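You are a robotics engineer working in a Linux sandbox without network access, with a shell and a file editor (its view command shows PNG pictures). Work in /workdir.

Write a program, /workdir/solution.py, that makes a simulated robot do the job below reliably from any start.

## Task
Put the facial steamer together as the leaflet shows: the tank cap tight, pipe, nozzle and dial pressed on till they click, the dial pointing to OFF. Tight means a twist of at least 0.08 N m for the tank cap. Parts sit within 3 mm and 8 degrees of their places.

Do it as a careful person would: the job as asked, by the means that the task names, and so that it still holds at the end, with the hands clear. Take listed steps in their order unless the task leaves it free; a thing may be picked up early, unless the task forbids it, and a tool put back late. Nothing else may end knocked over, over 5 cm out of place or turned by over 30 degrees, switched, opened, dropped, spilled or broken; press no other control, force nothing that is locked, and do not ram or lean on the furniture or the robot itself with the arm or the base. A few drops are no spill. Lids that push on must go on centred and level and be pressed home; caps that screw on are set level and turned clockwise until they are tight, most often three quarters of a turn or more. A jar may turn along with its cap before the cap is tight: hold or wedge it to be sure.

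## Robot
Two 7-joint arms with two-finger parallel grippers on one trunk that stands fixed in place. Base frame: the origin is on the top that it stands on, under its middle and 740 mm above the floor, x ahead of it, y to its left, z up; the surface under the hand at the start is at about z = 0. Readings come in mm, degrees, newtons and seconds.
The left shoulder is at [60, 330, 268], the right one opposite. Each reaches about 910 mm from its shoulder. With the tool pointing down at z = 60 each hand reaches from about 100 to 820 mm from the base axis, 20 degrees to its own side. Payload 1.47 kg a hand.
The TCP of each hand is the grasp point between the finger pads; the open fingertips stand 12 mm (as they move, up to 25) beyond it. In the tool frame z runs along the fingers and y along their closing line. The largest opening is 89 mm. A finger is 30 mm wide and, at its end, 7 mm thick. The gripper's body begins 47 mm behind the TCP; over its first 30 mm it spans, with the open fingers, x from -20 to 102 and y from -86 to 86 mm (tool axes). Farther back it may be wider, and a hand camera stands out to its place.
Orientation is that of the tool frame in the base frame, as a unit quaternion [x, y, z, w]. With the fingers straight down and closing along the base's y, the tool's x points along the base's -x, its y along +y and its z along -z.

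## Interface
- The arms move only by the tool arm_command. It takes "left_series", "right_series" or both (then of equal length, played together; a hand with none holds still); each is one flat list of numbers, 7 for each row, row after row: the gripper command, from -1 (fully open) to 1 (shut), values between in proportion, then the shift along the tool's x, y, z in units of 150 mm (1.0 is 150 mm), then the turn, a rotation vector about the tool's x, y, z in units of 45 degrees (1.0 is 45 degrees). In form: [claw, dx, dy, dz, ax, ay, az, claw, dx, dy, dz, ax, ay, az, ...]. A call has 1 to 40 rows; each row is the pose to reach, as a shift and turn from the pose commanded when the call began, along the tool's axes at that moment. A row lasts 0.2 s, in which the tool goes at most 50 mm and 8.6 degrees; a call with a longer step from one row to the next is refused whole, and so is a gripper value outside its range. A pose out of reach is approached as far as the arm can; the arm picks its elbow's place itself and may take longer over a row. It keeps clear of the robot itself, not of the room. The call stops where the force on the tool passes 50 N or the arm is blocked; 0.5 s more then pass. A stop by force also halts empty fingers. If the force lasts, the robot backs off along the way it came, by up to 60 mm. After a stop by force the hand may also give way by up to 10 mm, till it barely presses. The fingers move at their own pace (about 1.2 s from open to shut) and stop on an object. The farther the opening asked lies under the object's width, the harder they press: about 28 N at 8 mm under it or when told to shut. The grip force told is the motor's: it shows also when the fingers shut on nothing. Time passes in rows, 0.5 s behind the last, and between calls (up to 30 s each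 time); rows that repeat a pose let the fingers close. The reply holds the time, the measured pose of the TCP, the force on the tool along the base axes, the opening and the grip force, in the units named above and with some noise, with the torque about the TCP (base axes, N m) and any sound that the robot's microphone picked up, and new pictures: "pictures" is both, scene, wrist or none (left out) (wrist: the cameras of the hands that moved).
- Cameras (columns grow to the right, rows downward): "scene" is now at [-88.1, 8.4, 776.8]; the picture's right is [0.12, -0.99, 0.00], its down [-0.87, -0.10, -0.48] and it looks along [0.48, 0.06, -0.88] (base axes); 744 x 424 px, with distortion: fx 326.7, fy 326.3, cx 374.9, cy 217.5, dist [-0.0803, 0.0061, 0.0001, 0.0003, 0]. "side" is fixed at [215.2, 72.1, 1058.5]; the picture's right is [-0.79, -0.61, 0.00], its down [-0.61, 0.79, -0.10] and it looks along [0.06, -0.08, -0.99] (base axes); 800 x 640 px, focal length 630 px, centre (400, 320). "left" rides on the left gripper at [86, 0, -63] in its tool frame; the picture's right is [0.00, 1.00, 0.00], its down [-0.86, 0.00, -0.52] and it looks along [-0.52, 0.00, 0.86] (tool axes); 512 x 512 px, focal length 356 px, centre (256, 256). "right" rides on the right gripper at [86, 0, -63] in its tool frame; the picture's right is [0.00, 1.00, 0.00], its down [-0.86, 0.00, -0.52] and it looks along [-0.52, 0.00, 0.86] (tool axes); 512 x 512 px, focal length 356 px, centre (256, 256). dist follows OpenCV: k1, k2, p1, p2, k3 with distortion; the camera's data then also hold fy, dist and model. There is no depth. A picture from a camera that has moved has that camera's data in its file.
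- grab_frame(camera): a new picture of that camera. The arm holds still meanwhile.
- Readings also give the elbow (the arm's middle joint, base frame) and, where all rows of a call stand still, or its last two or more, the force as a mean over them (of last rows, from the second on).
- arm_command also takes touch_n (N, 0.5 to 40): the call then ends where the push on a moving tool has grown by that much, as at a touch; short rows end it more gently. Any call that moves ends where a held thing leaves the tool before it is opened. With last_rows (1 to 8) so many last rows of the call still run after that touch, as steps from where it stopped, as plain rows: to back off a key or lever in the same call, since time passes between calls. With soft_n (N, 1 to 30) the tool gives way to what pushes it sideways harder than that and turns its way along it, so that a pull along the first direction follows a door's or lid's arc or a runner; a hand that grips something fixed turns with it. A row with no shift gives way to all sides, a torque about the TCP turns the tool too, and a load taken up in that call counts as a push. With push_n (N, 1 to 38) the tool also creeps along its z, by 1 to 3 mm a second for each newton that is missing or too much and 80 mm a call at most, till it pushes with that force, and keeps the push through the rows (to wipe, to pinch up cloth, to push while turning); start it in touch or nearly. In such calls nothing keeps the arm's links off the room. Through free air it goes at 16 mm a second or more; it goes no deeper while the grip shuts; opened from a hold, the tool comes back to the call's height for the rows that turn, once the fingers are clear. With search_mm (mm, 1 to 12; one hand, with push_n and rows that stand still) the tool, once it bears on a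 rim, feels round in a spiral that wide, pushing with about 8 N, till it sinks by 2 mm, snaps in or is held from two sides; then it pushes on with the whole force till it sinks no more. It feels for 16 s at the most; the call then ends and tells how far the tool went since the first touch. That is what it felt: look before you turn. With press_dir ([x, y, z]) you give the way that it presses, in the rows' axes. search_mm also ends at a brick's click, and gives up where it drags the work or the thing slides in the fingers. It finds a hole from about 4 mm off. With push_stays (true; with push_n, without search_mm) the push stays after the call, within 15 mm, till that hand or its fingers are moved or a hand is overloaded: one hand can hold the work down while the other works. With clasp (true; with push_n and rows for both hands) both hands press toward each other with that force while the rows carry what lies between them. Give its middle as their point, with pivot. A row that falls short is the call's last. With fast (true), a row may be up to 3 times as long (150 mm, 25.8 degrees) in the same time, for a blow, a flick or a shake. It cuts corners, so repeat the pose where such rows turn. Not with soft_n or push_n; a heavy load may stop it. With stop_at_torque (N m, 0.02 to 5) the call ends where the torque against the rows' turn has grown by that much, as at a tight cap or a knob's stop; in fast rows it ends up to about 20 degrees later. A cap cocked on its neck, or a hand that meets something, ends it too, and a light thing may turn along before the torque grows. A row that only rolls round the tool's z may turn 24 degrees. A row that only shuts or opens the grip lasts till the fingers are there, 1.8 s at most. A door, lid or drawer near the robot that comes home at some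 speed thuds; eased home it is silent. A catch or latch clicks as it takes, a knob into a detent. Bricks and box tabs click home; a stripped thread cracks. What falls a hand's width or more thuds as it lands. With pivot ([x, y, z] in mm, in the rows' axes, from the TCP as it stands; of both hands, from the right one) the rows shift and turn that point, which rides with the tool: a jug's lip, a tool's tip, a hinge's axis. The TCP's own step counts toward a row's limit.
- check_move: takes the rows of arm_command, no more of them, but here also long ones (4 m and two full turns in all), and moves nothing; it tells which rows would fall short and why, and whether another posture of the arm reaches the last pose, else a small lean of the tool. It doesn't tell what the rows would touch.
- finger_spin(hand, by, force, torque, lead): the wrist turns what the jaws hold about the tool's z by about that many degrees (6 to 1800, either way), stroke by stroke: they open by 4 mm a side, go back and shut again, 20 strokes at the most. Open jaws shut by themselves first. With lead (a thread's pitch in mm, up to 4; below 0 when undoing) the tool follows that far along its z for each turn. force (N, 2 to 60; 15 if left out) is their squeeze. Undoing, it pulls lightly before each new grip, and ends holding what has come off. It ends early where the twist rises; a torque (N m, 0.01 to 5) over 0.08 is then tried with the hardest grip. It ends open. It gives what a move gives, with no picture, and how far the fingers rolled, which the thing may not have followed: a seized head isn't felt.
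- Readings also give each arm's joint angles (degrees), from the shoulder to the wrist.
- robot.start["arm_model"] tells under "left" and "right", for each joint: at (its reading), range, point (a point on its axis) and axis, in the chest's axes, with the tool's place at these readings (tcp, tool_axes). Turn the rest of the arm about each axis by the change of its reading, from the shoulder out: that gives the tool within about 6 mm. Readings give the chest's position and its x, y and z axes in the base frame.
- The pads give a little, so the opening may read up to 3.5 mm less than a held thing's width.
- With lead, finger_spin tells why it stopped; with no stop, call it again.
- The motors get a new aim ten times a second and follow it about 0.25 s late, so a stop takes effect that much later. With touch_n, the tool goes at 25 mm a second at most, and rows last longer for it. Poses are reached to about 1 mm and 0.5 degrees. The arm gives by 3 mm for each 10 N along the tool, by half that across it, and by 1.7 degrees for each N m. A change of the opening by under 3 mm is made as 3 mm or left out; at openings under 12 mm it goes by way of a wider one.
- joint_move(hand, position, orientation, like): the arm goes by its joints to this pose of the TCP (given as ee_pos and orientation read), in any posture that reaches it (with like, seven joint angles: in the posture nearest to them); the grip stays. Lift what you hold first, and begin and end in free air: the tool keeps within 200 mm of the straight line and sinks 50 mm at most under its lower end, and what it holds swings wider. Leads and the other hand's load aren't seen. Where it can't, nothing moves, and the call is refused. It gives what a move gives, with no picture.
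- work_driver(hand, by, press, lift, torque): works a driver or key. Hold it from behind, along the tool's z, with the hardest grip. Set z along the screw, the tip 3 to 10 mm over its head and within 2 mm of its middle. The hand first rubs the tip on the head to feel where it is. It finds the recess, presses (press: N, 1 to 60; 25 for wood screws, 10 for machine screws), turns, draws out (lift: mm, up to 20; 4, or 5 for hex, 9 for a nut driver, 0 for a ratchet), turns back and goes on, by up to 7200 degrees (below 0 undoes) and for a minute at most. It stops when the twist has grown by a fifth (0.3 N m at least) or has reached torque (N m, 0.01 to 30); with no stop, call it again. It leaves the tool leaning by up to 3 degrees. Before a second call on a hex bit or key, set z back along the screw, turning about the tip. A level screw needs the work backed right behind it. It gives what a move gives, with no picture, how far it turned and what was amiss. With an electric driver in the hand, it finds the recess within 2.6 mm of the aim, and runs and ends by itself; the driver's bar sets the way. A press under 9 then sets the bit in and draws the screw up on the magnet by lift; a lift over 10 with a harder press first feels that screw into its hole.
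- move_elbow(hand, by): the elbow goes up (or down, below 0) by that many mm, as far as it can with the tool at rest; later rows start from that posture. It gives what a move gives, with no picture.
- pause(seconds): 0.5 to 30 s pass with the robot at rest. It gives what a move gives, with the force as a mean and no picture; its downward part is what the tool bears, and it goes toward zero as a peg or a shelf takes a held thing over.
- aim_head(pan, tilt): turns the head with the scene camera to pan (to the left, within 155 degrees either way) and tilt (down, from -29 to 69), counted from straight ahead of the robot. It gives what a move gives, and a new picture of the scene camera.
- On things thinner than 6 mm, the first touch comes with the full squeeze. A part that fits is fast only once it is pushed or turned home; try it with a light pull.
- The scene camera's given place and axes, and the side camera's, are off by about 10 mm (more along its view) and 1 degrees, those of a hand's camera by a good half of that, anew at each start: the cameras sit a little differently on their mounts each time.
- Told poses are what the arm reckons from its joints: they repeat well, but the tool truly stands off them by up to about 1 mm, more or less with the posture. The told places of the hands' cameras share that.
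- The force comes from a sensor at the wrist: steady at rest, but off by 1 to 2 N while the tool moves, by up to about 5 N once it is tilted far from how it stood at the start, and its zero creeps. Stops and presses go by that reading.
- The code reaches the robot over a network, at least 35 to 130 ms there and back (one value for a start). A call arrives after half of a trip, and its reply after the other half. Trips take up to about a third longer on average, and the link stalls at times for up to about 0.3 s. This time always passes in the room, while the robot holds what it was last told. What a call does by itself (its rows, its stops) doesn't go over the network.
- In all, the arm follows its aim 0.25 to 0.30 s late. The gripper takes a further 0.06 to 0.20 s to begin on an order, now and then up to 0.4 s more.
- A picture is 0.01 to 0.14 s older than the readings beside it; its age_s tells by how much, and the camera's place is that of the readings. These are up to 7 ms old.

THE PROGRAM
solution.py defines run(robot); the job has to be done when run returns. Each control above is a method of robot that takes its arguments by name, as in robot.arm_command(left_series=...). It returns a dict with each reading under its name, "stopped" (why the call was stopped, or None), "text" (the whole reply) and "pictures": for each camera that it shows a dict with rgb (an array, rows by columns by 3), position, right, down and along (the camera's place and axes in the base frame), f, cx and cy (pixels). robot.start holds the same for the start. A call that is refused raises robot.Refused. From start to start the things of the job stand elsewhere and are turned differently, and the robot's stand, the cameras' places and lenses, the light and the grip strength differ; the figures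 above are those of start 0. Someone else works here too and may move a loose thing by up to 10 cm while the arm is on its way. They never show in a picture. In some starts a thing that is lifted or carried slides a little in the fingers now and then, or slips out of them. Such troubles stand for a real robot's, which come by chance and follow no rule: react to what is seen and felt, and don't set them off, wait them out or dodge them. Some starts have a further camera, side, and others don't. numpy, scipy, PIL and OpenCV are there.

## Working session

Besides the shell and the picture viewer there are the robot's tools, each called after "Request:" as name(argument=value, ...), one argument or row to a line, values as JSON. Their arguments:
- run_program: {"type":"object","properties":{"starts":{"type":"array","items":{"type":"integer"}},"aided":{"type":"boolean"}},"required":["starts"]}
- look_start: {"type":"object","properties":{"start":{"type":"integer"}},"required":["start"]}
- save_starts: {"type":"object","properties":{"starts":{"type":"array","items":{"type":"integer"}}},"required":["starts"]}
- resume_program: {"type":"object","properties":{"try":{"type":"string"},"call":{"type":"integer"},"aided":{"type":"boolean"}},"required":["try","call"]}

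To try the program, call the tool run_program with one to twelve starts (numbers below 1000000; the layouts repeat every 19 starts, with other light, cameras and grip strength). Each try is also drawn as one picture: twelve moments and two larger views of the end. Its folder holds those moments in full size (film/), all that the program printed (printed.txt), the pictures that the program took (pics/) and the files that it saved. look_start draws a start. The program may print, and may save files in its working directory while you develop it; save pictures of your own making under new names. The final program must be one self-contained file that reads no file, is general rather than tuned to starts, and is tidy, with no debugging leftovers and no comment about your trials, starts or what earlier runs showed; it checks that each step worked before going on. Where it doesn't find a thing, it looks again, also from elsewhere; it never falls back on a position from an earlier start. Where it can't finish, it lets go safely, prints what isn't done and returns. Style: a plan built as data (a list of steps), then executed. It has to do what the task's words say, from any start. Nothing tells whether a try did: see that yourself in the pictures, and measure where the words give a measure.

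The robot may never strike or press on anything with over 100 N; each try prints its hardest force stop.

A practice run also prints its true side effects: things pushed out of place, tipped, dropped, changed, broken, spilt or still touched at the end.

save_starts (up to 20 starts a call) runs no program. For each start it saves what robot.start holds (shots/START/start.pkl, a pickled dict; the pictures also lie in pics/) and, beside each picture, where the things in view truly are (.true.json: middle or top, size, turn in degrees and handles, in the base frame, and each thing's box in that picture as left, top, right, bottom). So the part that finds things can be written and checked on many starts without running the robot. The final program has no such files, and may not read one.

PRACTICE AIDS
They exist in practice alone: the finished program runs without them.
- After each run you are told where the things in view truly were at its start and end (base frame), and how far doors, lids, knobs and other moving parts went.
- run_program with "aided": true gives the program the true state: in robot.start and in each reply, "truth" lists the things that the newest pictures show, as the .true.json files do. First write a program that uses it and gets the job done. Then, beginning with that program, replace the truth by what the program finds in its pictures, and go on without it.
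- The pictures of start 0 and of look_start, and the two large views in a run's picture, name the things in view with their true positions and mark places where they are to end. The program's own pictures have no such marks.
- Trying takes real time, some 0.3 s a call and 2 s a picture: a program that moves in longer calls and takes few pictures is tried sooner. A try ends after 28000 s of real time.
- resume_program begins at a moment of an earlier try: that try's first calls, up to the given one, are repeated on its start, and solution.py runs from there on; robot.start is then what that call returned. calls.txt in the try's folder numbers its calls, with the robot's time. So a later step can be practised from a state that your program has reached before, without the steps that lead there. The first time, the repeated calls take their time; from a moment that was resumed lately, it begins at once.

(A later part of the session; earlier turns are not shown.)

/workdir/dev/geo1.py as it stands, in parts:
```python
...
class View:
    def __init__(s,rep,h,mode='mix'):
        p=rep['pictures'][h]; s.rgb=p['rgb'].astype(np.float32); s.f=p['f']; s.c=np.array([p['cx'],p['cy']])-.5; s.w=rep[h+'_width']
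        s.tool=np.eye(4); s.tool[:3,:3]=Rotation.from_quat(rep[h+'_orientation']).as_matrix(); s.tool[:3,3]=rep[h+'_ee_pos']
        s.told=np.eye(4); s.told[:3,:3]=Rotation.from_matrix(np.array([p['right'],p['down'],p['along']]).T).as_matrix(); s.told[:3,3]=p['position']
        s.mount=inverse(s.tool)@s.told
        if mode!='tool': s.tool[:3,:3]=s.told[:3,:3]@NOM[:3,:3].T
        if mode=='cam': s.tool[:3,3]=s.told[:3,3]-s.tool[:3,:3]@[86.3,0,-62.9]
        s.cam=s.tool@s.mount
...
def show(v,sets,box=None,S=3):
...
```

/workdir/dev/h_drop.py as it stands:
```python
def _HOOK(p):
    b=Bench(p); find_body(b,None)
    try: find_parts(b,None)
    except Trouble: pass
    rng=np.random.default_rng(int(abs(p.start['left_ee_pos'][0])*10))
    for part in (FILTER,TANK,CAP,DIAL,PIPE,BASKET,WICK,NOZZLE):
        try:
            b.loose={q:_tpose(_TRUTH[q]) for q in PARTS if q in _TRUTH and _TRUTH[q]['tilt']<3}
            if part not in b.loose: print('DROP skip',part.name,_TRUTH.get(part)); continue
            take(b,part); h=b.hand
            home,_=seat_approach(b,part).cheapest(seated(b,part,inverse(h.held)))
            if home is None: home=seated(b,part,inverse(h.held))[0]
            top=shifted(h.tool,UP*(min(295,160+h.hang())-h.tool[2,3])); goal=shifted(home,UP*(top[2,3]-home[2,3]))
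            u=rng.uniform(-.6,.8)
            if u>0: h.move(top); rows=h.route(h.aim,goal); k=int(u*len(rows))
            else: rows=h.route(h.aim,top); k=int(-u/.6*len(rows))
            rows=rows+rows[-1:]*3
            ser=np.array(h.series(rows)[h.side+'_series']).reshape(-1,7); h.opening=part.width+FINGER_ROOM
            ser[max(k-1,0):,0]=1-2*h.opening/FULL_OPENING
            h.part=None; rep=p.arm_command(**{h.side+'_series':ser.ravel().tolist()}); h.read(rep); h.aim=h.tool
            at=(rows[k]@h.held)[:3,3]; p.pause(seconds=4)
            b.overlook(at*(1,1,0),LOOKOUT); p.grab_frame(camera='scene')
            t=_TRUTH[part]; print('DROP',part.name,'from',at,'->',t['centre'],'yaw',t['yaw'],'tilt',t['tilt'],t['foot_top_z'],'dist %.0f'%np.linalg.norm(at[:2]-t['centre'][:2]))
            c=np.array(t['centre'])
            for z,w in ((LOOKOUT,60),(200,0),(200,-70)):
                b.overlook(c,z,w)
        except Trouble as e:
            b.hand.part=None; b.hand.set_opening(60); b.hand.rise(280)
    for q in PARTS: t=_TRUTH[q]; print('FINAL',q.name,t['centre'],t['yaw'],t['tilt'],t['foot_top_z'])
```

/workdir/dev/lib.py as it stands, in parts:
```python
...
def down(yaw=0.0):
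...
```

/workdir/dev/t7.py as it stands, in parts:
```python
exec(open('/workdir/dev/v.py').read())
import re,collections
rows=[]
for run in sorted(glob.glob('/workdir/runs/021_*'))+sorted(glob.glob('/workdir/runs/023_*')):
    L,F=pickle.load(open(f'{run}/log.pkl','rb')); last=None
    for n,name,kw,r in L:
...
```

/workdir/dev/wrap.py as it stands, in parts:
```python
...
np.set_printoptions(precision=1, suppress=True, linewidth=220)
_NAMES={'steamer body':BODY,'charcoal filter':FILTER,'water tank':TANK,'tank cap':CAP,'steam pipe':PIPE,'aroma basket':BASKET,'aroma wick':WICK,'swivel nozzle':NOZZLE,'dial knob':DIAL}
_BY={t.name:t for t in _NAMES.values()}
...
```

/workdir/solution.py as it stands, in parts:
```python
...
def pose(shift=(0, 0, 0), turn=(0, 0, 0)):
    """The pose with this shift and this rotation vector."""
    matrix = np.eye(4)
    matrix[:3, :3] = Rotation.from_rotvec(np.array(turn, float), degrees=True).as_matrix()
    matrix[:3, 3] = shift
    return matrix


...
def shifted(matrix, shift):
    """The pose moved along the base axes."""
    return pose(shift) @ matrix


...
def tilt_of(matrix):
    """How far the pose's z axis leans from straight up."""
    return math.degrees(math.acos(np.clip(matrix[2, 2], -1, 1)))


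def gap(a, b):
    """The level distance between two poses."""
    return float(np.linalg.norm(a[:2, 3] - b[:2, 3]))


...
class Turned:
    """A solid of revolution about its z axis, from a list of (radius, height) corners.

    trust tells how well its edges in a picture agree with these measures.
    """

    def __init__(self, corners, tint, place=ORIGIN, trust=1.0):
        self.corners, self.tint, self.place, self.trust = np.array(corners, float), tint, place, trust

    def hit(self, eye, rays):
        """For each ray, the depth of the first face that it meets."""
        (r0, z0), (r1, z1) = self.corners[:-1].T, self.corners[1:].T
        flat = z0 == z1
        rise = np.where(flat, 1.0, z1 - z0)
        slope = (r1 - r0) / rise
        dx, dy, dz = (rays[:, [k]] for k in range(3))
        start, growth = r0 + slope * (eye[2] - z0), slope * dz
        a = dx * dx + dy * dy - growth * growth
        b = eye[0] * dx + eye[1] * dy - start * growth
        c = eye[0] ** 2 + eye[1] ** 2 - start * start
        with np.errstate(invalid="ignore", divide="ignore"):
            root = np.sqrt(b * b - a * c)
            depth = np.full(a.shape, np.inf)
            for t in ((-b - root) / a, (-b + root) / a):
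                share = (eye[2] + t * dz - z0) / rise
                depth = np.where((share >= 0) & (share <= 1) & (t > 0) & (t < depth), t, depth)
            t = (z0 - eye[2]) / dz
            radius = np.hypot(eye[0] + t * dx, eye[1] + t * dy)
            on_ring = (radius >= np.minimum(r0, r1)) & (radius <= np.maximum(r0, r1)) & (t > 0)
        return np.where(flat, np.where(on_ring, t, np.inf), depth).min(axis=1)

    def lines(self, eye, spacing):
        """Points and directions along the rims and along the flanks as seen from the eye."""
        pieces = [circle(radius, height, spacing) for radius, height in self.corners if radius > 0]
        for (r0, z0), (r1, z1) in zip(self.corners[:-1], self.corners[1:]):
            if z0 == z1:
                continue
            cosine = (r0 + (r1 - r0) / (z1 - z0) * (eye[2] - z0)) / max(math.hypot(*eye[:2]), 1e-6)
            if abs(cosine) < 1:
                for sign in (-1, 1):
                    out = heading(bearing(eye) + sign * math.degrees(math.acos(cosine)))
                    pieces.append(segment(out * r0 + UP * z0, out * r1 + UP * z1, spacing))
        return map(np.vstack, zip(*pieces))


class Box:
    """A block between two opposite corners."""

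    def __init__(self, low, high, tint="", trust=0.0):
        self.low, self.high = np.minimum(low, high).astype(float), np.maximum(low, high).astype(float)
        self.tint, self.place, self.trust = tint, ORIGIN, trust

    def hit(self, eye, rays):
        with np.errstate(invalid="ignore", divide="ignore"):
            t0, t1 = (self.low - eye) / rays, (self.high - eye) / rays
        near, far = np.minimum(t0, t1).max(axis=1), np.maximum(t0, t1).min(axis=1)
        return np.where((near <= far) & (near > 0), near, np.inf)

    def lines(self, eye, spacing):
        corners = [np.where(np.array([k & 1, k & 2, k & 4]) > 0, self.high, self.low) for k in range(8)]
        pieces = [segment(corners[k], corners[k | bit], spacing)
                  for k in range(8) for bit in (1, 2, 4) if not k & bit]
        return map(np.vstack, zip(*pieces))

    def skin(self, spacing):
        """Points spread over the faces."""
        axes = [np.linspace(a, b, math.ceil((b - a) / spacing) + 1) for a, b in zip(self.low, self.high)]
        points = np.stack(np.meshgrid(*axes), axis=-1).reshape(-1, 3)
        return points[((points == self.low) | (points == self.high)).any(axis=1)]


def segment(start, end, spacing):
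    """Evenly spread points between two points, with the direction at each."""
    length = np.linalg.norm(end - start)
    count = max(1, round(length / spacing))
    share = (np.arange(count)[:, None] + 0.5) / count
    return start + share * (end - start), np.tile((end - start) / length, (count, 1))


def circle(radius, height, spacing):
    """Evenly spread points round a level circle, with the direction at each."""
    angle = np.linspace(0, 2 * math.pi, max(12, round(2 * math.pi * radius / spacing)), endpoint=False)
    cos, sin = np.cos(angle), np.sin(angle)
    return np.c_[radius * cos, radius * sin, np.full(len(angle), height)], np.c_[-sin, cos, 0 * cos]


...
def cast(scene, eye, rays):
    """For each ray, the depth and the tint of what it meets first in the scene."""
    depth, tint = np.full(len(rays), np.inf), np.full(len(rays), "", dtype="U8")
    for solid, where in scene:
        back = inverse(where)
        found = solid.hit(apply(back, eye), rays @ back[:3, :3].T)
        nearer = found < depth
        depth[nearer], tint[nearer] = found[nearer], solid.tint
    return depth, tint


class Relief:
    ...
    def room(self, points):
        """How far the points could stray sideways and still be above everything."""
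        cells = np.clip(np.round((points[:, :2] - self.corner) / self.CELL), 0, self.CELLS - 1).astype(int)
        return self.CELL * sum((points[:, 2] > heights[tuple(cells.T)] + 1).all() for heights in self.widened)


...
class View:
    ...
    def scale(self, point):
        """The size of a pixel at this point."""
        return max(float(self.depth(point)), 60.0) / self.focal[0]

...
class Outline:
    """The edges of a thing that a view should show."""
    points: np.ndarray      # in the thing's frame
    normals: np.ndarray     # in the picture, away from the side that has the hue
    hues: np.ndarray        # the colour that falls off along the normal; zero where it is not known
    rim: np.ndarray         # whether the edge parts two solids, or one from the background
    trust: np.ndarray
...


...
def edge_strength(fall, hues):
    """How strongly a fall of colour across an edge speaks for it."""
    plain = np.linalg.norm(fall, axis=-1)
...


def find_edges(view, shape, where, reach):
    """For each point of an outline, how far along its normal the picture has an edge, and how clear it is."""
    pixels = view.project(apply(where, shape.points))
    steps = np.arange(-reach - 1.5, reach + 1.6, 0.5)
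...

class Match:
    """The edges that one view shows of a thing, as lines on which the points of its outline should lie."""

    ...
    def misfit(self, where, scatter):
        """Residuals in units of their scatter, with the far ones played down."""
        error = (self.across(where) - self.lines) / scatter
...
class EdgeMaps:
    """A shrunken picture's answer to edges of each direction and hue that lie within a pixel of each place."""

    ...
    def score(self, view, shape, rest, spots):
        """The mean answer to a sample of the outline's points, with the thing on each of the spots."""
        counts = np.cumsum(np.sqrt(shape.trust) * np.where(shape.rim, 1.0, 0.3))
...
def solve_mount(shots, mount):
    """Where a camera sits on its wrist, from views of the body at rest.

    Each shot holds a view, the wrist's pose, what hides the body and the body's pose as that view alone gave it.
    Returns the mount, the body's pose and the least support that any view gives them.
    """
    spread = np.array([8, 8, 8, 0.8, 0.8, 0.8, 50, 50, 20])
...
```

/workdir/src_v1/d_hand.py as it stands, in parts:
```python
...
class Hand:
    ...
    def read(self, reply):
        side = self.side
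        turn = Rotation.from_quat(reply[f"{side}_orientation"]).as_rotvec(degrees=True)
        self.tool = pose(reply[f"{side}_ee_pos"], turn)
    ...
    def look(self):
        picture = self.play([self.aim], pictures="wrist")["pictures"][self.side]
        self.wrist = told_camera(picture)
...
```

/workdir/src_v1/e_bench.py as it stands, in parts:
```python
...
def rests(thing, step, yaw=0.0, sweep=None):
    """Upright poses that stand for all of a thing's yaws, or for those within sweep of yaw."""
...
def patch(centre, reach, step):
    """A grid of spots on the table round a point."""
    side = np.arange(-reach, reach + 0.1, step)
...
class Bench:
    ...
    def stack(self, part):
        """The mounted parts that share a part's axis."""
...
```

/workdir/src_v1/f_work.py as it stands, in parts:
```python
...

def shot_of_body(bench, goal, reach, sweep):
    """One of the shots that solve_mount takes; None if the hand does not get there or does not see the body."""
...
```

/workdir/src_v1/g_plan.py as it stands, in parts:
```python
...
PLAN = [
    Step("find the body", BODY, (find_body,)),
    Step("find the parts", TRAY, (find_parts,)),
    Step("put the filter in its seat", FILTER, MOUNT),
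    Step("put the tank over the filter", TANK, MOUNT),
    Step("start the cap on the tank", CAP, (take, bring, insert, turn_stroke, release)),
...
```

View /workdir/runs/021_start10/film/11_521s.png

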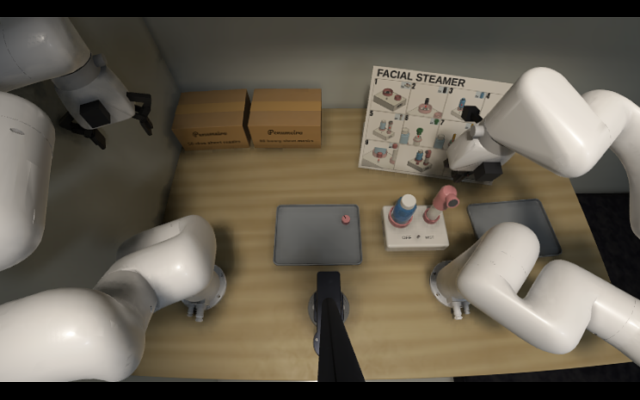

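View /workdir/shots/10/pics/000_side.png

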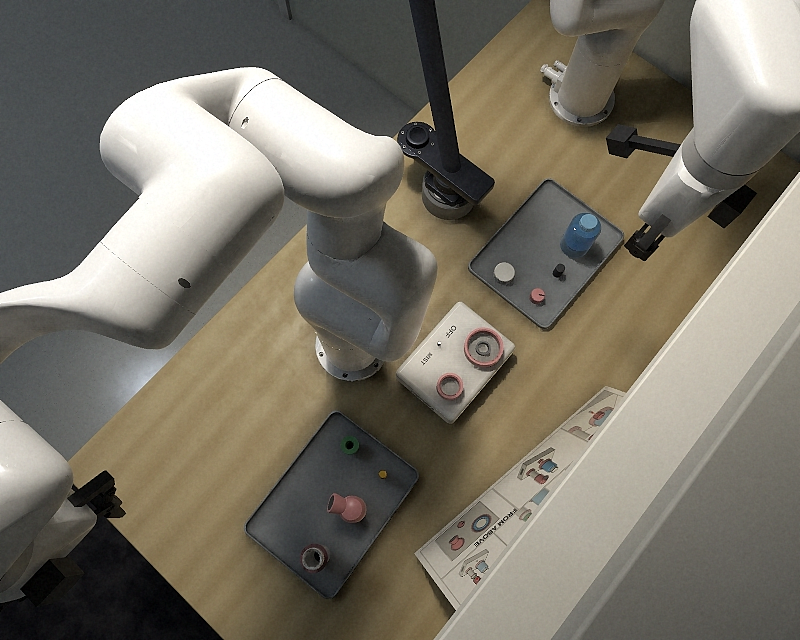

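```bash
cd /workdir && python -V && cat > src/a_geom.py <<'EOF'
"""Puts the facial steamer together as its leaflet shows.

The hand cameras find each thing by comparing its edges with a model of it, and touch tells when a part is home.
PLAN, at the end, lists the steps.
"""

import math
from dataclasses import dataclass
from functools import cache, cached_property
from itertools import product

import cv2
import numpy as np
from scipy.ndimage import map_coordinates
from scipy.optimize import least_squares
from scipy.spatial.transform import Rotation


# ----------------------------------------------------------------------------
# Poses: 4 x 4 matrices, in mm and degrees
# ----------------------------------------------------------------------------

ORIGIN = np.eye(4)
UP = np.array([0.0, 0.0, 1.0])
LEVEL = np.array([1.0, 1.0, 0.0])


def pose(shift=(0, 0, 0), turn=(0, 0, 0)):
    """The pose with this shift and this rotation vector."""
    matrix = np.eye(4)
    matrix[:3, :3] = Rotation.from_rotvec(np.array(turn, float), degrees=True).as_matrix()
    matrix[:3, 3] = shift
    return matrix


def upright(x, y, z, yaw=0.0):
    return pose((x, y, z), (0, 0, yaw))


def spun(yaw):
    return pose(turn=(0, 0, yaw))


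def tipped(angle):
    return pose(turn=(0, angle, 0))


def inverse(matrix):
    return np.linalg.inv(matrix)


def apply(matrix, points):
    return np.asarray(points, float) @ matrix[:3, :3].T + matrix[:3, 3]


def shifted(matrix, shift):
    """The pose moved along the base axes."""
    return pose(shift) @ matrix


def raised(matrix, rise):
    return shifted(matrix, UP * rise)


def turn_of(matrix):
    return Rotation.from_matrix(matrix[:3, :3]).as_rotvec(degrees=True)


def bearing(vector):
    return math.degrees(math.atan2(vector[1], vector[0]))


def heading(angle):
    return np.array([math.cos(math.radians(angle)), math.sin(math.radians(angle)), 0.0])


def wrap(angle):
    return (angle + 180.0) % 360.0 - 180.0


def tilt_of(matrix):
    """How far the pose's z axis leans from straight up."""
    return math.degrees(math.acos(np.clip(matrix[2, 2], -1, 1)))


def span(a, b):
    """The level distance between two points."""
    return math.hypot(a[0] - b[0], a[1] - b[1])


def gap(a, b):
    """The level distance between two poses."""
    return span(a[:, 3], b[:, 3])


def alike(a, b, shift, turn=360.0):
    change = inverse(a) @ b
    return np.linalg.norm(change[:3, 3]) < shift and np.linalg.norm(turn_of(change)) < turn


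def distance(points, start, end):
    """How near the points come to a line between two ends."""
    line = np.subtract(end, start)
    share = np.clip((points - start) @ line / (line @ line), 0, 1)
    return float(np.linalg.norm(points - start - share[:, None] * line, axis=1).min())


def segment(start, end, spacing):
    """Evenly spread points between two points, with the direction at each."""
    length = np.linalg.norm(end - start)
    count = max(1, round(length / spacing))
    share = (np.arange(count)[:, None] + 0.5) / count
    return start + share * (end - start), np.tile((end - start) / length, (count, 1))


def circle(radius, height, spacing):
    """Evenly spread points round a level circle, with the direction at each."""
    angle = np.linspace(0, 2 * math.pi, max(12, round(2 * math.pi * radius / spacing)), endpoint=False)
    cos, sin = np.cos(angle), np.sin(angle)
    return np.c_[radius * cos, radius * sin, np.full(len(angle), height)], np.c_[-sin, cos, 0 * cos]


def patch(centre, reach, step):
    """A grid of spots on the table round a point."""
    side = step * np.arange(-(reach // step), reach // step + 1)
    offsets = np.stack(np.meshgrid(side, side, 0.0), axis=-1).reshape(-1, 3)
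    return offsets[np.linalg.norm(offsets, axis=1) <= reach] + (*centre[:2], 0)


# ----------------------------------------------------------------------------
# Solids. A model, or a scene, is a list of solids, each with its pose.
# ----------------------------------------------------------------------------

class Turned:
    """A solid of revolution about its z axis, from a list of (radius, height) corners.

    trust tells how well its edges in a picture agree with these measures; a smooth one shows only its silhouette.
    """

    def __init__(self, corners, tint, trust=1.0, smooth=False):
        self.corners, self.tint, self.trust, self.smooth = np.array(corners, float), tint, trust, smooth

    def hit(self, eye, rays):
        """For each ray, the depth of the first face that it meets."""
        (r0, z0), (r1, z1) = self.corners[:-1].T, self.corners[1:].T
        flat = z0 == z1
        rise = np.where(flat, 1.0, z1 - z0)
        slope = (r1 - r0) / rise
        dx, dy, dz = (rays[:, [k]] for k in range(3))
        start, growth = r0 + slope * (eye[2] - z0), slope * dz
        a = dx * dx + dy * dy - growth * growth
        b = eye[0] * dx + eye[1] * dy - start * growth
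        c = eye[0] ** 2 + eye[1] ** 2 - start * start
        with np.errstate(invalid="ignore", divide="ignore"):
            root = np.sqrt(b * b - a * c)
            depth = np.full(a.shape, np.inf)
            for t in ((-b - root) / a, (-b + root) / a):
                share = (eye[2] + t * dz - z0) / rise
                depth = np.where((share >= 0) & (share <= 1) & (t > 0) & (t < depth), t, depth)
            t = (z0 - eye[2]) / dz
            radius = np.hypot(eye[0] + t * dx, eye[1] + t * dy)
            on_ring = (radius >= np.minimum(r0, r1)) & (radius <= np.maximum(r0, r1)) & (t > 0)
        return np.where(flat, np.where(on_ring, t, np.inf), depth).min(axis=1)

    def lines(self, eye, spacing):
        """Points and directions along the rims and along the flanks as seen from the eye."""
        pieces = [circle(radius, height, spacing) for radius, height in self.corners if radius > 0]
        for (r0, z0), (r1, z1) in zip(self.corners, self.corners[1:]):
            if z0 == z1:
                continue
            cosine = (r0 + (r1 - r0) / (z1 - z0) * (eye[2] - z0)) / max(math.hypot(*eye[:2]), 1e-6)
            if abs(cosine) < 1:
                for sign in (-1, 1):
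                    out = heading(bearing(eye) + sign * math.degrees(math.acos(cosine)))
                    pieces.append(segment(out * r0 + UP * z0, out * r1 + UP * z1, spacing))
        return map(np.vstack, zip(*pieces))

    def skin(self, spacing):
        """Points spread over the faces."""
        profile = [segment(a, b, spacing)[0] for a, b in zip(self.corners, self.corners[1:])]
        return np.vstack([circle(*corner, spacing)[0] for corner in np.vstack([self.corners, *profile])])


class Box:
    """A block between two opposite corners."""
    smooth = False

    def __init__(self, low, high, tint="", trust=0.0):
        self.low, self.high = np.minimum(low, high).astype(float), np.maximum(low, high).astype(float)
        self.tint, self.trust = tint, trust

    def hit(self, eye, rays):
        with np.errstate(invalid="ignore", divide="ignore"):
            t0, t1 = (self.low - eye) / rays, (self.high - eye) / rays
        near, far = np.minimum(t0, t1).max(axis=1), np.maximum(t0, t1).min(axis=1)
        return np.where((near <= far) & (near > 0), near, np.inf)

    def lines(self, eye, spacing):
        corners = [np.where(np.array([k & 1, k & 2, k & 4]) > 0, self.high, self.low) for k in range(8)]
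        pieces = [segment(corners[k], corners[k | bit], spacing)
                  for k in range(8) for bit in (1, 2, 4) if not k & bit]
        return map(np.vstack, zip(*pieces))

    def skin(self, spacing):
        axes = [np.linspace(a, b, math.ceil((b - a) / spacing) + 1) for a, b in zip(self.low, self.high)]
        points = np.stack(np.meshgrid(*axes), axis=-1).reshape(-1, 3)
        return points[((points == self.low) | (points == self.high)).any(axis=1)]

    def contains(self, points):
        return ((points > self.low) & (points < self.high)).all(axis=1)


def turned(corners, tint, place=ORIGIN, **looks):
    return [(Turned(corners, tint, **looks), place)]


def block(low, high, **looks):
    return [(Box(low, high, **looks), ORIGIN)]


def placed(model, where):
    return [(solid, where @ place) for solid, place in model]


def skin_of(model, spacing):
    return np.vstack([apply(place, solid.skin(spacing)) for solid, place in model])


def cast(scene, eye, rays):
    """For each ray, the depth and the tint of what it meets first in the scene."""
    depth, tint = np.full(len(rays), np.inf), np.full(len(rays), "", dtype="U8")
    for solid, where in scene:
        back = inverse(where)
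        found = solid.hit(apply(back, eye), rays @ back[:3, :3].T)
        nearer = found < depth
        depth[nearer], tint[nearer] = found[nearer], solid.tint
    return depth, tint


class Relief:
    """The heights of a scene, to tell how much room a hand has on its way down."""
    CELL, MARGINS, SKY = 2.0, 6, 1e5
    CORNER, CELLS = np.array([-200.0, -900.0]), np.array([500, 900])

    def __init__(self, scene):
        heights = np.zeros(self.CELLS, np.float32)
        for solid, where in scene:
            covered = self.cells(apply(where, solid.skin(10)))
            window = np.mgrid[tuple(map(slice, covered.min(axis=0) - 1, covered.max(axis=0) + 2))].reshape(2, -1)
            eye = np.r_[where[:2, 3], self.SKY]
            rays = np.c_[(self.CORNER + self.CELL * window.T - eye[:2]) / self.SKY, -np.ones(window.shape[1])]
            np.maximum.at(heights, tuple(window), self.SKY - cast([(solid, where)], eye, rays)[0])
        self.widened = [cv2.dilate(heights, cv2.getStructuringElement(cv2.MORPH_ELLIPSE, (2 * k + 3,) * 2))
                        for k in range(self.MARGINS)]

    def cells(self, points):
        return np.clip(np.round((points[:, :2] - self.CORNER) / self.CELL), 1, self.CELLS - 2).astype(int)

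    def room(self, points):
        """How far the points could stray sideways and still be above everything."""
        cells = tuple(self.cells(points).T)
        return self.CELL * sum((points[:, 2] > heights[cells] + 1).all() for heights in self.widened)
EOF
cat > src/b_things.py <<'EOF'


# ----------------------------------------------------------------------------
# The things of the job. Each has its origin under its middle, on its own axis.
# ----------------------------------------------------------------------------

@dataclass(frozen=True, eq=False)
class Thing:
    name: str
    model: list
    radius: float           # of the circle round its footprint
    height: float
    period: float = 0.0     # the turn after which it looks the same; 0 for a round thing
    grain: float = 1.5      # how finely a picture has to be scanned for it
    width: float = 0.0      # between the fingers
    flank: tuple = ()       # the heights between which it is that wide
    grip: float = 0.0       # the height of the fingertips on it when it is set on
    yaws: tuple = tuple(range(0, 360, 15))  # of the hand on it
    hollow: float = 0.0     # the opening with which the fingertips press on its top
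    falls: tuple = ((90, 0), (180, 0))      # tilt and roll of the ways it can rest after a fall, on its side first

    @cached_property
    def skin(self):
        return skin_of(self.model, 3.0)

    @property
    def tint(self):
        return self.model[0][0].tint

    @property
    def middle(self):
        return UP * self.height / 2

    def resting(self, tilt=0.0, roll=0.0):
        """Its pose on a floor at height zero, with its middle over the origin."""
        rest = tipped(tilt) @ pose(-self.middle, (0, 0, roll))
        return raised(rest, -apply(rest, self.skin)[:, 2].min())


def ring(outer, inner, low, high, tint, at, bevel=2.0):
    return turned([(outer, low), (outer, high), (inner + bevel, high), (inner, high - bevel), (inner, low)],
                  tint, pose(at))


def peg(radius, height, tint):
    return turned([(0, 0), (radius - 1, 0), (radius, 1), (radius, height - 1), (radius - 1, height), (0, height)], tint)


TRAY_FLOOR = 4.0
DECK = 45.0
WELL, SOCKET, SHAFT = (-42, 22, 0), (44, 22, 0), (0, -37, 0)

TRAY = Thing("tray", block((-119, -89, 2), (119, 89, 13), tint="grey", trust=0.2), 150, 14, period=180, grain=8)
TRAY_SOLIDS = block((-120, -90, 0), (120, 90, TRAY_FLOOR)) + [wall for side in (-1, 1) for wall in (
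    block((-120, side * 85, 0), (120, side * 90, 14)) + block((side * 115, -90, 0), (side * 120, 90, 14)))]
BODY = Thing("body",
             block((-85, -62.5, 0), (85, 62.5, DECK), tint="white", trust=0.1)
             + ring(31.5, 26.4, DECK, 63, "pink", WELL)
             + ring(11.5, 8.3, DECK, 53, "dark", WELL, bevel=1.5)
             + ring(21, 15.3, DECK, 62, "pink", SOCKET)
             + turned([(3, DECK), (3, 56), (0, 56)], "white", pose(SHAFT), trust=0.3),
             106, 63, period=360, grain=3)
FILTER = Thing("filter", peg(8, 30, "dark"), 8, 30, width=16, flank=(2, 28), grip=19.5, falls=((90, 0),))
TANK = Thing("tank",
             turned([(12, 0), (26, 0), (26, 76), (14, 85), (14, 98), (0, 98)], "blue"),
             26, 98, grain=2, width=52, flank=(5, 72), grip=50, falls=((90, 0),))
CAP = Thing("cap",
            turned([(0, 14), (14.5, 14), (14.5, 0), (17.9, 0), (17.9, 16), (17, 17), (0, 17)], "white"),
            18, 17, width=36, flank=(1, 16), grip=5.5)
PIPE = Thing("pipe",
             turned([(10, 0), (15, 0), (15, 100), (12, 100), (10, 98), (10, 0)], "white")
             + turned([(15, 82), (20, 82), (20, 86), (15, 86)], "pink"),
             20, 100, grain=2, width=30, flank=(5, 78), grip=87, hollow=14, falls=((86.5, 0), (180, 0)))
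BASKET = Thing("basket",
               turned([(0, 0), (9.6, 0), (9.6, 18), (14.5, 18), (14.5, 28), (8, 28), (6, 26), (6, 3), (0, 3)], "green"),
               14.5, 28, width=29, flank=(18, 28), grip=19.5, falls=((75, 0), (180, 0)))
WICK = Thing("wick", peg(5.8, 37, "yellow"), 6, 37, width=12, flank=(2, 35), grip=26.5, falls=((90, 0),))
NOZZLE = Thing("nozzle",
               turned([(15.3, 14), (15.3, 0), (20, 0), (20, 53), (17.5, 59.5), (11, 64.3), (0, 66)], "pink",
                      smooth=True)
               + turned([(12.1, 0), (13.9, 34.8), (0, 34.8)], "pink", pose((0, 0, 47.5), (68.3, 0, 0))),
               20, 66, period=360, grain=2, width=40, flank=(2, 50), grip=25, yaws=(90, 270),
               falls=((90, 10), (90, 170)))
DIAL = Thing("dial",
             turned([(0, 11), (3.3, 11), (3.3, 0), (12, 0), (12, 16), (11, 17), (0, 17)], "pink"),
             12, 17, width=24, flank=(1, 16), grip=3)
PARTS = [TANK, NOZZLE, PIPE, BASKET, DIAL, WICK, FILTER, CAP]  # the most telling looks first


@dataclass(frozen=True)
class Seat:
    """Where a part belongs on the body."""
    spot: tuple
    foot: float             # the height of its underside when it is home
    mouth: float            # the height at which it begins to enter
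    onto: tuple = ()        # the parts that it goes on, in or over
    push: float = 8.0       # the push with which it is set on
    clicks: bool = False
    aimed: bool = False     # whether it has to point the way that the body does

    def pose(self, foot=None):
        return upright(*self.spot[:2], self.foot if foot is None else foot)


SEATS = {
    FILTER: Seat(WELL, 45, 53, push=14),
    TANK: Seat(WELL, 45, 63, (FILTER,)),
    CAP: Seat(WELL, 130, 143, (TANK,)),
    PIPE: Seat(SOCKET, 45, 62, clicks=True),
    BASKET: Seat(SOCKET, 127, 145, (PIPE,)),
    WICK: Seat(SOCKET, 130, 155, (PIPE, BASKET)),
    NOZZLE: Seat(SOCKET, 131, 145, (PIPE, BASKET, WICK), clicks=True, aimed=True),
    DIAL: Seat(SHAFT, 45, 56, clicks=True, aimed=True),
}


# ----------------------------------------------------------------------------
# The gripper, in the tool frame, and its poses on a part, in the part's frame.
# A hand that leans by more than zero has its camera on the upper side.
# ----------------------------------------------------------------------------

FULL_OPENING = 88.8
FINGER_ROOM = 13.0          # how much wider than a part the fingers open
PAD_HALF_WIDTH, PAD_LENGTH = 15.0, 30.0
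HAND_BODY = (block((-27, -52, -44), (27, 52, -80))
             + block((-38, -54, -80), (38, 54, -200))
             + block((-56, -18, -82), (-38, 18, -118))
             + block((-50, -50, -200), (50, 50, -295))
             + block((70, -24, -56), (108, 24, -100))
             + block((38, -15, -95), (100, 15, -130)))


def fingertip(opening):
    """How far the fingertips stand beyond the TCP."""
    return float(np.interp(opening, (0, 12, 24, 36, 52, 70, 89), (24.4, 25.3, 25.2, 24.6, 22.7, 18.5, 12.3)))


def fingers(opening):
    tip, inner, half = fingertip(opening), opening / 2, PAD_HALF_WIDTH
    return [box for side in (-1, 1) for box in (
        block((-half, side * inner, tip), (half, side * (inner + 7), tip - 12))
        + block((-half, side * inner, tip - 12), (half, side * (inner + 13), tip - 55))
        + block((-11, side * (inner + 5), tip - 30), (11, side * (inner + 30), tip - 55))
        + block((-11, side * inner, tip - 55), (11, side * (0.7 * inner + 54), tip - 100)))]


@cache
def hand_skin(opening):
    return np.vstack([skin_of(fingers(opening), 4.0), skin_of(HAND_BODY, 9.0)])


def touching(height, yaw, lean, opening, aside):
    """The lower end of the fingertips at this height, and this far to the side of the part's axis."""
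    side = 1 if lean >= 0 else -1
    return (spun(yaw) @ pose((side * aside, 0, height)) @ tipped(180 + lean)
            @ pose((side * PAD_HALF_WIDTH, 0, -fingertip(opening))))


def gripping(part, yaw, lean):
    """The grip with which a part is set on. The more the hand leans, the nearer its axis is to the pads' corner."""
    aside = min(PAD_HALF_WIDTH, 3 / max(abs(math.tan(math.radians(lean))), 0.01))
    return touching(part.grip, yaw, lean, part.width, aside)


def pressing(part, yaw, lean):
    """The fingertips on the middle of a part's top."""
    return touching(part.height, yaw, lean, part.hollow, 1.5 if lean else PAD_HALF_WIDTH)


def purchase(part, grip):
    """The length of a part's flank that lies between the pads; none if the part is in the hand's way."""
    tip, back = fingertip(part.width), inverse(grip)
    skin = apply(back, part.skin)
    if any(box.contains(skin).any() for box, _ in fingers(part.width + 2) + HAND_BODY):
        return 0
    pads = Box((-PAD_HALF_WIDTH, -1, tip), (PAD_HALF_WIDTH, 1, tip - PAD_LENGTH))
    return int(pads.contains(apply(back, UP * np.arange(*part.flank)[:, None])).sum())


def off_floor(grip, opening, rest, clearance):
    """The grip, drawn back so far that the fingertips clear the floor on which the part has this rest."""
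    ends = [(side * PAD_HALF_WIDTH, 0, fingertip(opening)) for side in (-1, 1)]
    return inverse(rest) @ raised(rest @ grip, max(clearance - apply(rest @ grip, ends)[:, 2].min(), 0))
EOF
cat > src/c_vision.py <<'EOF'


# ----------------------------------------------------------------------------
# Seeing: a thing's edges are projected into a picture and compared with it
# ----------------------------------------------------------------------------

CHANNELS = np.array([(0.33, 0.33, 0.33), (1.5, -2.1, 0.6), (0.3, 0.9, -1.2)], np.float32)  # light, red, yellow
HUES = {"yellow": (0, 0, 1), "green": (0, -1, 0), "blue": (0, -0.5, -0.85), "pink": (0, 1, 0),
        "dark": (-1, 0, 0), "grey": (0, 0, -1)}     # how the channels differ from those of what is round it
SHADES = {"yellow": (0.09, 0.94), "green": (-0.86, 0.29), "blue": (-0.22, -0.52), "pink": (0.47, 0.08),
          "dark": (0, 0), "white": (0, 0)}          # red and yellow as shares of the light
CLEAR_EDGE = 0.035  # the change per pixel, as a share of the brightness
DIRECTIONS = 16
SCAN_POINTS = 70


def told_camera(picture):
    camera = np.eye(4)
    camera[:3, :3] = Rotation.from_matrix(np.c_[picture["right"], picture["down"], picture["along"]]).as_matrix()
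    camera[:3, 3] = picture["position"]
    return camera


class View:
    """A picture without distortion or colour cast, the pose of its camera, and the scene of the hand that bears it."""

    def __init__(self, picture, camera, white=1.0, own=()):
        self.camera, self.eye, self.own = camera, camera[:3, 3], list(own)
        self.focal = np.array([picture["f"], picture.get("fy", picture["f"])])
        self.centre = np.array([picture["cx"], picture["cy"]]) - 0.5
        rgb = (np.asarray(picture["rgb"]) / white).astype(np.float32)
        if "dist" in picture:
            lens = np.eye(3)
            lens[:2] = np.c_[np.diag(self.focal), self.centre]
            rgb = cv2.undistort(rgb, lens, np.asarray(picture["dist"], float))
        self.colours = cv2.GaussianBlur(rgb @ CHANNELS.T, (0, 0), 0.6)
        self.size = np.array(rgb.shape[1::-1])

    def depth(self, points):
        return (points - self.eye) @ self.camera[:3, 2]

    def scale(self, point):
        """The size of a pixel at this point."""
        return max(float(self.depth(point)), 60.0) / self.focal[0]

    def project(self, points):
        local = (points - self.eye) @ self.camera[:3, :3]
        return local[..., :2] / np.maximum(local[..., 2:], 1.0) * self.focal + self.centre

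    def rays(self, pixels):
        return np.c_[(pixels - self.centre) / self.focal, np.ones(len(pixels))] @ self.camera[:3, :3].T

    def shows(self, pixels, margin=4):
        return ((pixels >= margin) & (pixels < self.size - margin)).all(axis=-1)

    def sample(self, pixels):
        at = [pixels[..., 1], pixels[..., 0]]
        return np.stack([map_coordinates(self.colours[..., k], at, order=1, mode="nearest") for k in range(3)], -1)

    def colour(self, points):
        """The usual colour in each group of points."""
        return np.median(self.sample(self.project(points)), axis=-2)

    def tinted(self, points, tint):
        colour, shade = self.colour(points), np.array(SHADES[tint])
        off = np.linalg.norm(colour[..., 1:] / (colour[..., :1] + 5) - shade, axis=-1)
        return off < 0.25 + 0.35 * np.linalg.norm(shade)


@dataclass
class Outline:
    """The edges of a thing that a view should show."""
    points: np.ndarray      # in the thing's frame
    normals: np.ndarray     # in the picture, away from the side that has the hue
    hues: np.ndarray        # the colour that falls off along the normal; zero where it is not known
    rim: np.ndarray         # whether the edge parts two solids, or one from the background
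    trust: np.ndarray
    shown: float            # the share of its edges that are neither hidden nor outside the picture


def outline(view, model, where, others=(), spacing=4.0):
    """The outline of a model at a pose, behind the other things of a scene, with a point every few pixels."""
    scene, step = placed(model, where), spacing * view.scale(where[:3, 3])
    others = [item for item in others if all(item[0] is not solid for solid, _ in model)]
    pieces = []
    for solid, frame in scene:
        along, direction = solid.lines(apply(inverse(frame), view.eye), step)
        pieces.append((apply(frame, along), apply(frame, along + 0.1 * direction),
                       np.full(len(along), solid.trust), np.full(len(along), solid.smooth)))
    points, ahead, trust, smooth = map(np.concatenate, zip(*pieces))
    pixels, depth = view.project(points), view.depth(points)
    normals = (view.project(ahead) - pixels)[:, ::-1] * (1, -1)
    normals /= np.linalg.norm(normals, axis=1, keepdims=True) + 1e-9
    depths, tints = (found.reshape(3, -1) for found in
                     cast(scene, view.eye, view.rays(np.vstack([pixels, pixels - normals, pixels + normals]))))
    rim, hues, flip = tints[1] != tints[2], np.zeros((len(points), 3)), np.zeros(len(points), bool)
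    facing = (depths[0] > depth - 1.0) & (rim | ~smooth)
    keep = facing & view.shows(pixels) & (cast(others, view.eye, view.rays(pixels))[0] > depth - 1.0)
    for tint, hue in reversed(HUES.items()):
        tinted = rim & (tints[1:] == tint).any(axis=0)
        hues[tinted], flip[tinted] = hue, tints[2, tinted] == tint
    normals[flip] *= -1
    return Outline(apply(inverse(where), points[keep]), normals[keep], hues[keep], rim[keep], trust[keep],
                   keep.sum() / max(facing.sum(), 1))


def edge_strength(fall, hues):
    """How strongly a fall of colour across an edge speaks for it."""
    plain = np.linalg.norm(fall, axis=-1)
    return np.where(hues.any(axis=-1), np.maximum(0.15 * plain + (fall * hues).sum(axis=-1), 0), plain)


def find_edges(view, shape, where, reach):
    """For each point of an outline, how far along its normal the picture has an edge, and how clear it is."""
    pixels = view.project(apply(where, shape.points))
    steps = np.arange(-reach - 1.5, reach + 1.6, 0.5)
    across = pixels[:, None] + steps[:, None] * shape.normals[:, None]
    along = shape.normals[:, None, ::-1] * (1, -1)
    profile = sum(view.sample(across + shift * along) for shift in (-1.2, 0, 1.2)) / 3
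    fall = (profile[:, :-4] - profile[:, 4:]) / (2 * profile[..., :1].mean(axis=1, keepdims=True) + 40)
    beyond = profile[:, -3:].mean(axis=1, keepdims=True)
    fall[..., 1:] -= fall[..., :1] * beyond[..., 1:] / (beyond[..., :1] + 5)  # a shadow changes no hue
    strength = edge_strength(fall, shape.hues[:, None])
    before, middle, after = strength[:, :-2], strength[:, 1:-1], strength[:, 2:]
    peaks = np.where((middle >= before) & (middle > after), middle, 0)
    pick = np.arange(len(pixels)), (peaks * np.exp(-(steps[3:-3] / reach) ** 2)).argmax(axis=1)
    bend = np.minimum(before[pick] - 2 * middle[pick] + after[pick], -1e-9)
    offsets = steps[3:-3][pick[1]] + np.clip(0.25 * (before[pick] - after[pick]) / bend, -0.25, 0.25)
    return offsets, np.tanh(peaks[pick] / CLEAR_EDGE) ** 2


class Match:
    """The edges that one view shows of a thing, as lines on which the points of its outline should lie."""

    def __init__(self, view, model, where, others=(), reach=3.0):
        self.view, self.shape = view, outline(view, model, where, [*others, *view.own])
        offsets, clearness = find_edges(view, self.shape, where, reach)
        self.lines = self.across(where) + offsets
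        self.weights = clearness * self.shape.trust * np.where(self.shape.rim, 1.0, 0.5)
        self.hits = clearness * (np.abs(offsets) < 0.7 + 0.3 / self.shape.trust / view.scale(where[:3, 3]))

    def across(self, where):
        return (self.view.project(apply(where, self.shape.points)) * self.shape.normals).sum(axis=1)

    def misfit(self, where, scatter):
        """Residuals in units of their scatter, with the far ones played down."""
        error = (self.across(where) - self.lines) / scatter
        return np.sqrt(self.weights * np.log1p(error ** 2)) * np.sign(error)

    def support(self):
        """The share of the outline, and of its rim above all, that has a clear edge close by."""
        counts = self.shape.trust * np.where(self.shape.rim, 1.0, 0.15)
        return float(counts @ self.hits / (counts.sum() + 1e-6))

    def evidence(self):
        """Grows with each edge that is found and falls with each that is not; tells look-alikes apart."""
        return float(self.shape.trust @ (self.hits - 0.4))


@dataclass
class Sighting:
    pose: np.ndarray
    support: float
    shown: float
    evidence: float


def nudged(where, change):
    """The pose after a shift and a turn about its origin, both along the base axes."""
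    return pose(where[:3, 3] + change[:3], change[3:]) @ pose(-where[:3, 3]) @ where


def refine(views, model, guess, others, slack, reach=4.0):
    """The pose near guess that fits the views best; slack tells how unsure each of its six measures is."""
    slack = np.array(slack, float)
    spread = np.diag(slack)[:, slack > 0]
    change, where = np.zeros(spread.shape[1]), guess

    def residuals(trial, matches, scatter):
        moved = nudged(guess, spread @ trial)
        return np.concatenate([match.misfit(moved, scatter) for match in matches] + [trial])

    for pixels in (reach, reach, (reach + 2) / 2, 2.0):
        matches = [Match(view, model, where, others, pixels) for view in views]
        change = least_squares(residuals, change, args=(matches, pixels / 4), max_nfev=8).x
        where = nudged(guess, spread @ change)
    matches = [Match(view, model, where, others) for view in views]
    shown = np.array([match.shape.shown for match in matches])
    support = shown @ [match.support() for match in matches] / (shown.sum() + 1e-6)
    return Sighting(where, float(support), float(shown.max()), sum(match.evidence() for match in matches))


class EdgeMaps:
    """A shrunken picture's answer to edges of each direction and hue that lie within a pixel of each place."""

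    def __init__(self, view, shrink):
        self.view, self.shrink = view, shrink
        small = cv2.resize(view.colours, None, fx=1 / shrink, fy=1 / shrink, interpolation=cv2.INTER_AREA)
        light = np.maximum(small[..., :1], 0) + 20
        relative = np.dstack([np.log(light), small[..., 1:] / light])
        self.slopes = [cv2.Sobel(relative, cv2.CV_32F, *order, scale=1 / 8) for order in ((1, 0), (0, 1))]
        self.maps = {}

    def answer(self, hue, direction):
        if (hue, direction) not in self.maps:
            cos, sin, _ = heading(direction * 360 / DIRECTIONS).astype(np.float32)
            (x, y), colour = self.slopes, np.array(hue, np.float32)
            along = sin * x - cos * y
            strength = (edge_strength(-cos * x - sin * y, colour)
                        - (edge_strength(along, colour) + edge_strength(-along, colour)) / 2)
            answer = cv2.dilate(np.tanh(np.maximum(strength, 0) / (2 * CLEAR_EDGE)), np.ones((3, 3)))
            self.maps[hue, direction] = np.pad(answer, 1)
        return self.maps[hue, direction]

    def score(self, shape, rest, spots):
        """The mean answer to a sample of the outline's points, with the thing on each of the spots."""
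        counts = np.cumsum(np.sqrt(shape.trust) * np.where(shape.rim, 1.0, 0.3))
        sample = np.searchsorted(counts, (np.arange(SCAN_POINTS) + 0.5) / SCAN_POINTS * counts[-1])
        limit = np.array(self.slopes[0].shape[1::-1]) + 1
        pixels = self.view.project(apply(rest, shape.points[sample])[:, None] + spots)
        cells = np.clip((pixels + 0.5) / self.shrink + 1, 0, limit).astype(int)
        total = sum(self.answer(tuple(hue), round(bearing(normal) * DIRECTIONS / 360) % DIRECTIONS)[at[:, 1], at[:, 0]]
                    for at, normal, hue in zip(cells, shape.normals[sample], shape.hues[sample]))
        return total / SCAN_POINTS * shape.shown


def turns(rest, sweep, step, arm):
    """A rest turned through a sweep of yaws, so finely that a point at arm's length moves by little over a step."""
    count = max(1, math.ceil(sweep / math.degrees(1.5 * step / arm)))
    return [spun(sweep * ((k + 0.5) / count - 0.5)) @ rest for k in range(count)]


def scan(view, thing, rests, spots, step, count=3):
    """The few likeliest poses of a thing that has one of the rests on one of the spots."""
    spots = spots[view.shows(view.project(spots)) & (view.depth(spots) > 60)]
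    if not len(spots):
        return []
    scale = view.scale(np.median(spots, axis=0))
    maps = EdgeMaps(view, max(1.0, step / scale / 2))
    spacing = max(3.0, (thing.radius + thing.height / 3) / scale / 6)
    tiles = np.unique(spots[:, :2] // (0.3 * scale * view.focal[0]), axis=0, return_inverse=True)[1].ravel()
    scores = np.zeros((len(rests), len(spots)))
    for tile, (row, rest) in product(range(tiles.max() + 1), enumerate(rests)):
        members = tiles == tile
        shape = outline(view, thing.model, shifted(rest, spots[members].mean(axis=0)), spacing=spacing)
        if shape.shown > 0.4:
            scores[row, members] = maps.score(shape, rest, spots[members])
    found = []
    while len(found) < count and scores.max() > 0.25:
        row, column = np.unravel_index(scores.argmax(), scores.shape)
        found.append(shifted(rests[row], spots[column]))
        similar = [alike(rests[row], rest, math.inf, 40) for rest in rests]
        scores[np.ix_(similar, np.linalg.norm(spots - spots[column], axis=1) < 4 * step)] = 0
    return found


def solve_mount(shots, mount):
    """Where a camera sits on its wrist, from views of the body at rest.

    Each shot holds a view, the wrist's pose and the body's pose as that view alone gave it.
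    Returns the mount, the body's pose and the least support that any view gives them.
    """
    spread = np.array([8, 8, 8, 0.8, 0.8, 0.8, 50, 50, 20])
    views, wrists, poses = zip(*shots)
    last = poses[-1]

    def unpack(change):
        x, y, yaw = (change * spread)[6:]
        return (mount @ pose(*(change * spread)[:6].reshape(2, 3)),
                upright(last[0, 3] + x, last[1, 3] + y, 0, bearing(last[:, 0]) + yaw))

    def seen_as(change):
        seat, body = unpack(change)
        return [view.camera @ inverse(wrist @ seat) @ body for view, wrist in zip(views, wrists)]

    def residuals(change, matches, scatter):
        return np.concatenate([m.misfit(where, scatter) for m, where in zip(matches, seen_as(change))] + [change])

    change = np.zeros(len(spread))
    for pixels, scatter in ((3, 8.0), (4, 1.0), (2, 0.5), (2, 0.4)):
        matches = [Match(view, BODY.model, where, reach=pixels) for view, where in zip(views, poses)]
        change = least_squares(residuals, change, args=(matches, scatter), max_nfev=15).x
        poses = seen_as(change)
    return (*unpack(change), min(Match(view, BODY.model, where).support() for view, where in zip(views, poses)))


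def read_mark(view, dial):
    """The dial's pose, turned so that the dark line on its top lies along its -x; None if the line is not plain."""
    top = dial @ pose(UP * DIAL.height)
    if (view.eye - top[:3, 3]) @ UP < 0.5 * np.linalg.norm(view.eye - top[:3, 3]):
        return None

    def levels(frame, points):
        return np.log(np.maximum(view.sample(view.project(apply(frame, points))) @ (1.0, 0.4, 0.0), 0) + 10)

    angles, radii, offsets = np.arange(0, 360, 2.0), np.arange(2.5, 9.6, 0.5), np.arange(-3, 3.1, 0.25)
    round_top = levels(top, [[-heading(angle) * radius for radius in radii[3:]] for angle in angles]).mean(axis=1)
    dip = np.minimum(np.roll(round_top, 14), np.roll(round_top, -14)) - round_top
    if dip.max() < 0.12:
        return None
    yaw = angles[dip.argmax()]
    strip = levels(top @ spun(yaw), [[(-radius, -offset, 0) for offset in offsets] for radius in radii])
    dark = np.linspace(strip[:, 0], strip[:, -1], len(offsets)).T - strip
    weights = np.maximum(dark - dark.max(axis=1, keepdims=True) / 3, 1e-6)
    slope = np.polyfit(radii, weights @ offsets / weights.sum(axis=1), 1)[0]
    return dial @ spun(yaw + math.degrees(math.atan(slope)))
EOF
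cat > dev/v.py <<'EOF'
import sys, pickle, time, json, glob
for f in sorted(glob.glob('/workdir/src/[a-%s]_*.py'%globals().get('UPTO','z'))): exec(open(f).read())
np.set_printoptions(precision=1, suppress=True, linewidth=200)
NAMES={'steamer body':BODY,'charcoal filter':FILTER,'water tank':TANK,'tank cap':CAP,'steam pipe':PIPE,'aroma basket':BASKET,'aroma wick':WICK,'swivel nozzle':NOZZLE,'dial knob':DIAL,'left steamer tray':TRAY,'right steamer tray':TRAY}
BY={t.name:t for t in NAMES.values()}
def true_pose(t):
    p=upright(t['centre'][0],t['centre'][1],t['foot_top_z'][0],t['yaw'])
    if 'nozzle' in t['name']: p=p@pose((0,9,0))
    return p
def rgb_of(view): return np.clip(view.colours@np.linalg.inv(CHANNELS.T),0,255)
def tool_of(rep,side):
    T=np.eye(4); T[:3,:3]=Rotation.from_quat(rep[side+'_orientation']).as_matrix(); T[:3,3]=rep[side+'_ee_pos']; return T
def own(rep,side): return placed(fingers(rep[side+'_width']),tool_of(rep,side))
def load(run):
    L,F=pickle.load(open(glob.glob(f'/workdir/runs/{run}*/log.pkl')[0],'rb')); return {n:(name,kw,r) for n,name,kw,r in L if r},F
def pic_of(rep):
    p=dict(next(iter(rep['pictures'].values()))); p['rgb']=cv2.imdecode(p['rgb'],1); return p
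def view_of(L,n,cam,white=1.0):
    rep=L[n][2]; side=next(iter(rep['pictures'])); return View(pic_of(rep),cam,white,own(rep,side) if side!='scene' else ())
def crop(v,model,where,others=(),size=260,half=None,dots=True,gamma=.7):
    u=v.project(apply(where,skin_of(model,5))); c=(u.min(0)+u.max(0))/2; half=half or (u.max(0)-u.min(0)).max()*.62
    S=size/2/half; M=np.array([[-S,0,size/2+S*c[0]],[0,-S,size/2+S*c[1]]])
    im=cv2.warpAffine(np.clip(255*(rgb_of(v)[:,:,::-1]/255)**gamma,0,255).astype(np.uint8),M,(size,size),flags=cv2.INTER_CUBIC)
    if dots:
        m=Match(v,model,where,others)
        for q,h,r in zip(v.project(apply(where,m.shape.points))@M[:,:2].T+M[:,2],m.hits,m.shape.rim):
            cv2.circle(im,tuple(int(x) for x in np.round(q)),1,((0,255,0) if r else (255,255,0)) if h>.5 else ((0,0,255) if r else (255,0,255)),-1)
    return im
def sheet(ims,cols,f='/workdir/dev/a.png'):
    ims=ims+[ims[0]*0]*(-len(ims)%cols); cv2.imwrite(f,np.vstack([np.hstack(ims[k:k+cols]) for k in range(0,len(ims),cols)]))
def label(im,t): cv2.putText(im,t,(3,12),0,.42,(0,0,0),3); cv2.putText(im,t,(3,12),0,.42,(0,255,255),1); return im
EOF
cat > dev/mkset.py <<'EOF'
# collects (picture, calibrated camera, white, truth) from the old-format logs
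UPTO='c'; exec(open('/workdir/dev/v.py').read())
out=[]
for run in sorted(glob.glob('/workdir/runs/021_*'))+sorted(glob.glob('/workdir/runs/023_*')):
    L,F=pickle.load(open(f'{run}/log.pkl','rb')); L={n:(name,kw,r) for n,name,kw,r in L if r}
    mount={}; white={}; fits={}
    for f in F:
        n,name,who,cam,sol,guess,oth,slack,reach,axes,res,sup,shown,truth=f
        rep=L[n][2]
        if not rep['pictures'] or 'scene' in rep['pictures']: continue
        side=next(iter(rep['pictures'])); W=told_camera(rep['pictures'][side]); W[:3,3]=rep[side+'_ee_pos']
        if 'shot_of_body' in who:
            if sup>.62 and side not in white:
                v=view_of(L,n,cam); c=np.linalg.solve(CHANNELS,v.colour(apply(res,patch((0,0),55,5)+UP*DECK))); white[side]=c/c.mean()
        else: mount[side]=inverse(W)@cam; fits.setdefault(n,[]).append((name,who,res,sup,shown))
    first=min(fits,default=1e9); truth={}
    for n,(name,kw,rep) in sorted(L.items()):
        for t in rep.get('truth') or []: truth[t['name']]=t
        if n>=first and rep.get('pictures') and 'scene' not in rep['pictures']:
            side=next(iter(rep['pictures'])); W=told_camera(rep['pictures'][side]); W[:3,3]=rep[side+'_ee_pos']
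            out.append(dict(run=run.split('/')[-1],n=n,side=side,pic=rep['pictures'][side],cam=W@mount[side],white=white[side],tool=tool_of(rep,side),width=rep[side+'_width'],truth=dict(truth),inview=[t['name'] for t in rep.get('truth') or []],fits=fits.get(n,[])))
pickle.dump(out,open('/workdir/dev/set.pkl','wb')); print(len(out))
EOF
cat >> dev/v.py <<'EOF'
def dataset(): return pickle.load(open('/workdir/dev/set.pkl','rb'))
def view_d(d):
    p=dict(d['pic']); p['rgb']=cv2.imdecode(p['rgb'],1); return View(p,d['cam'],d['white'],placed(fingers(d['width']),d['tool']))
TN={t.name:k for k,t in NAMES.items()}
EOF
python dev/mkset.py; ls -la dev/set.pkl
```

```text
Python 3.13.15
739
-rw-r--r-- 1 agent agent 259492006 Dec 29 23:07 dev/set.pkl
```

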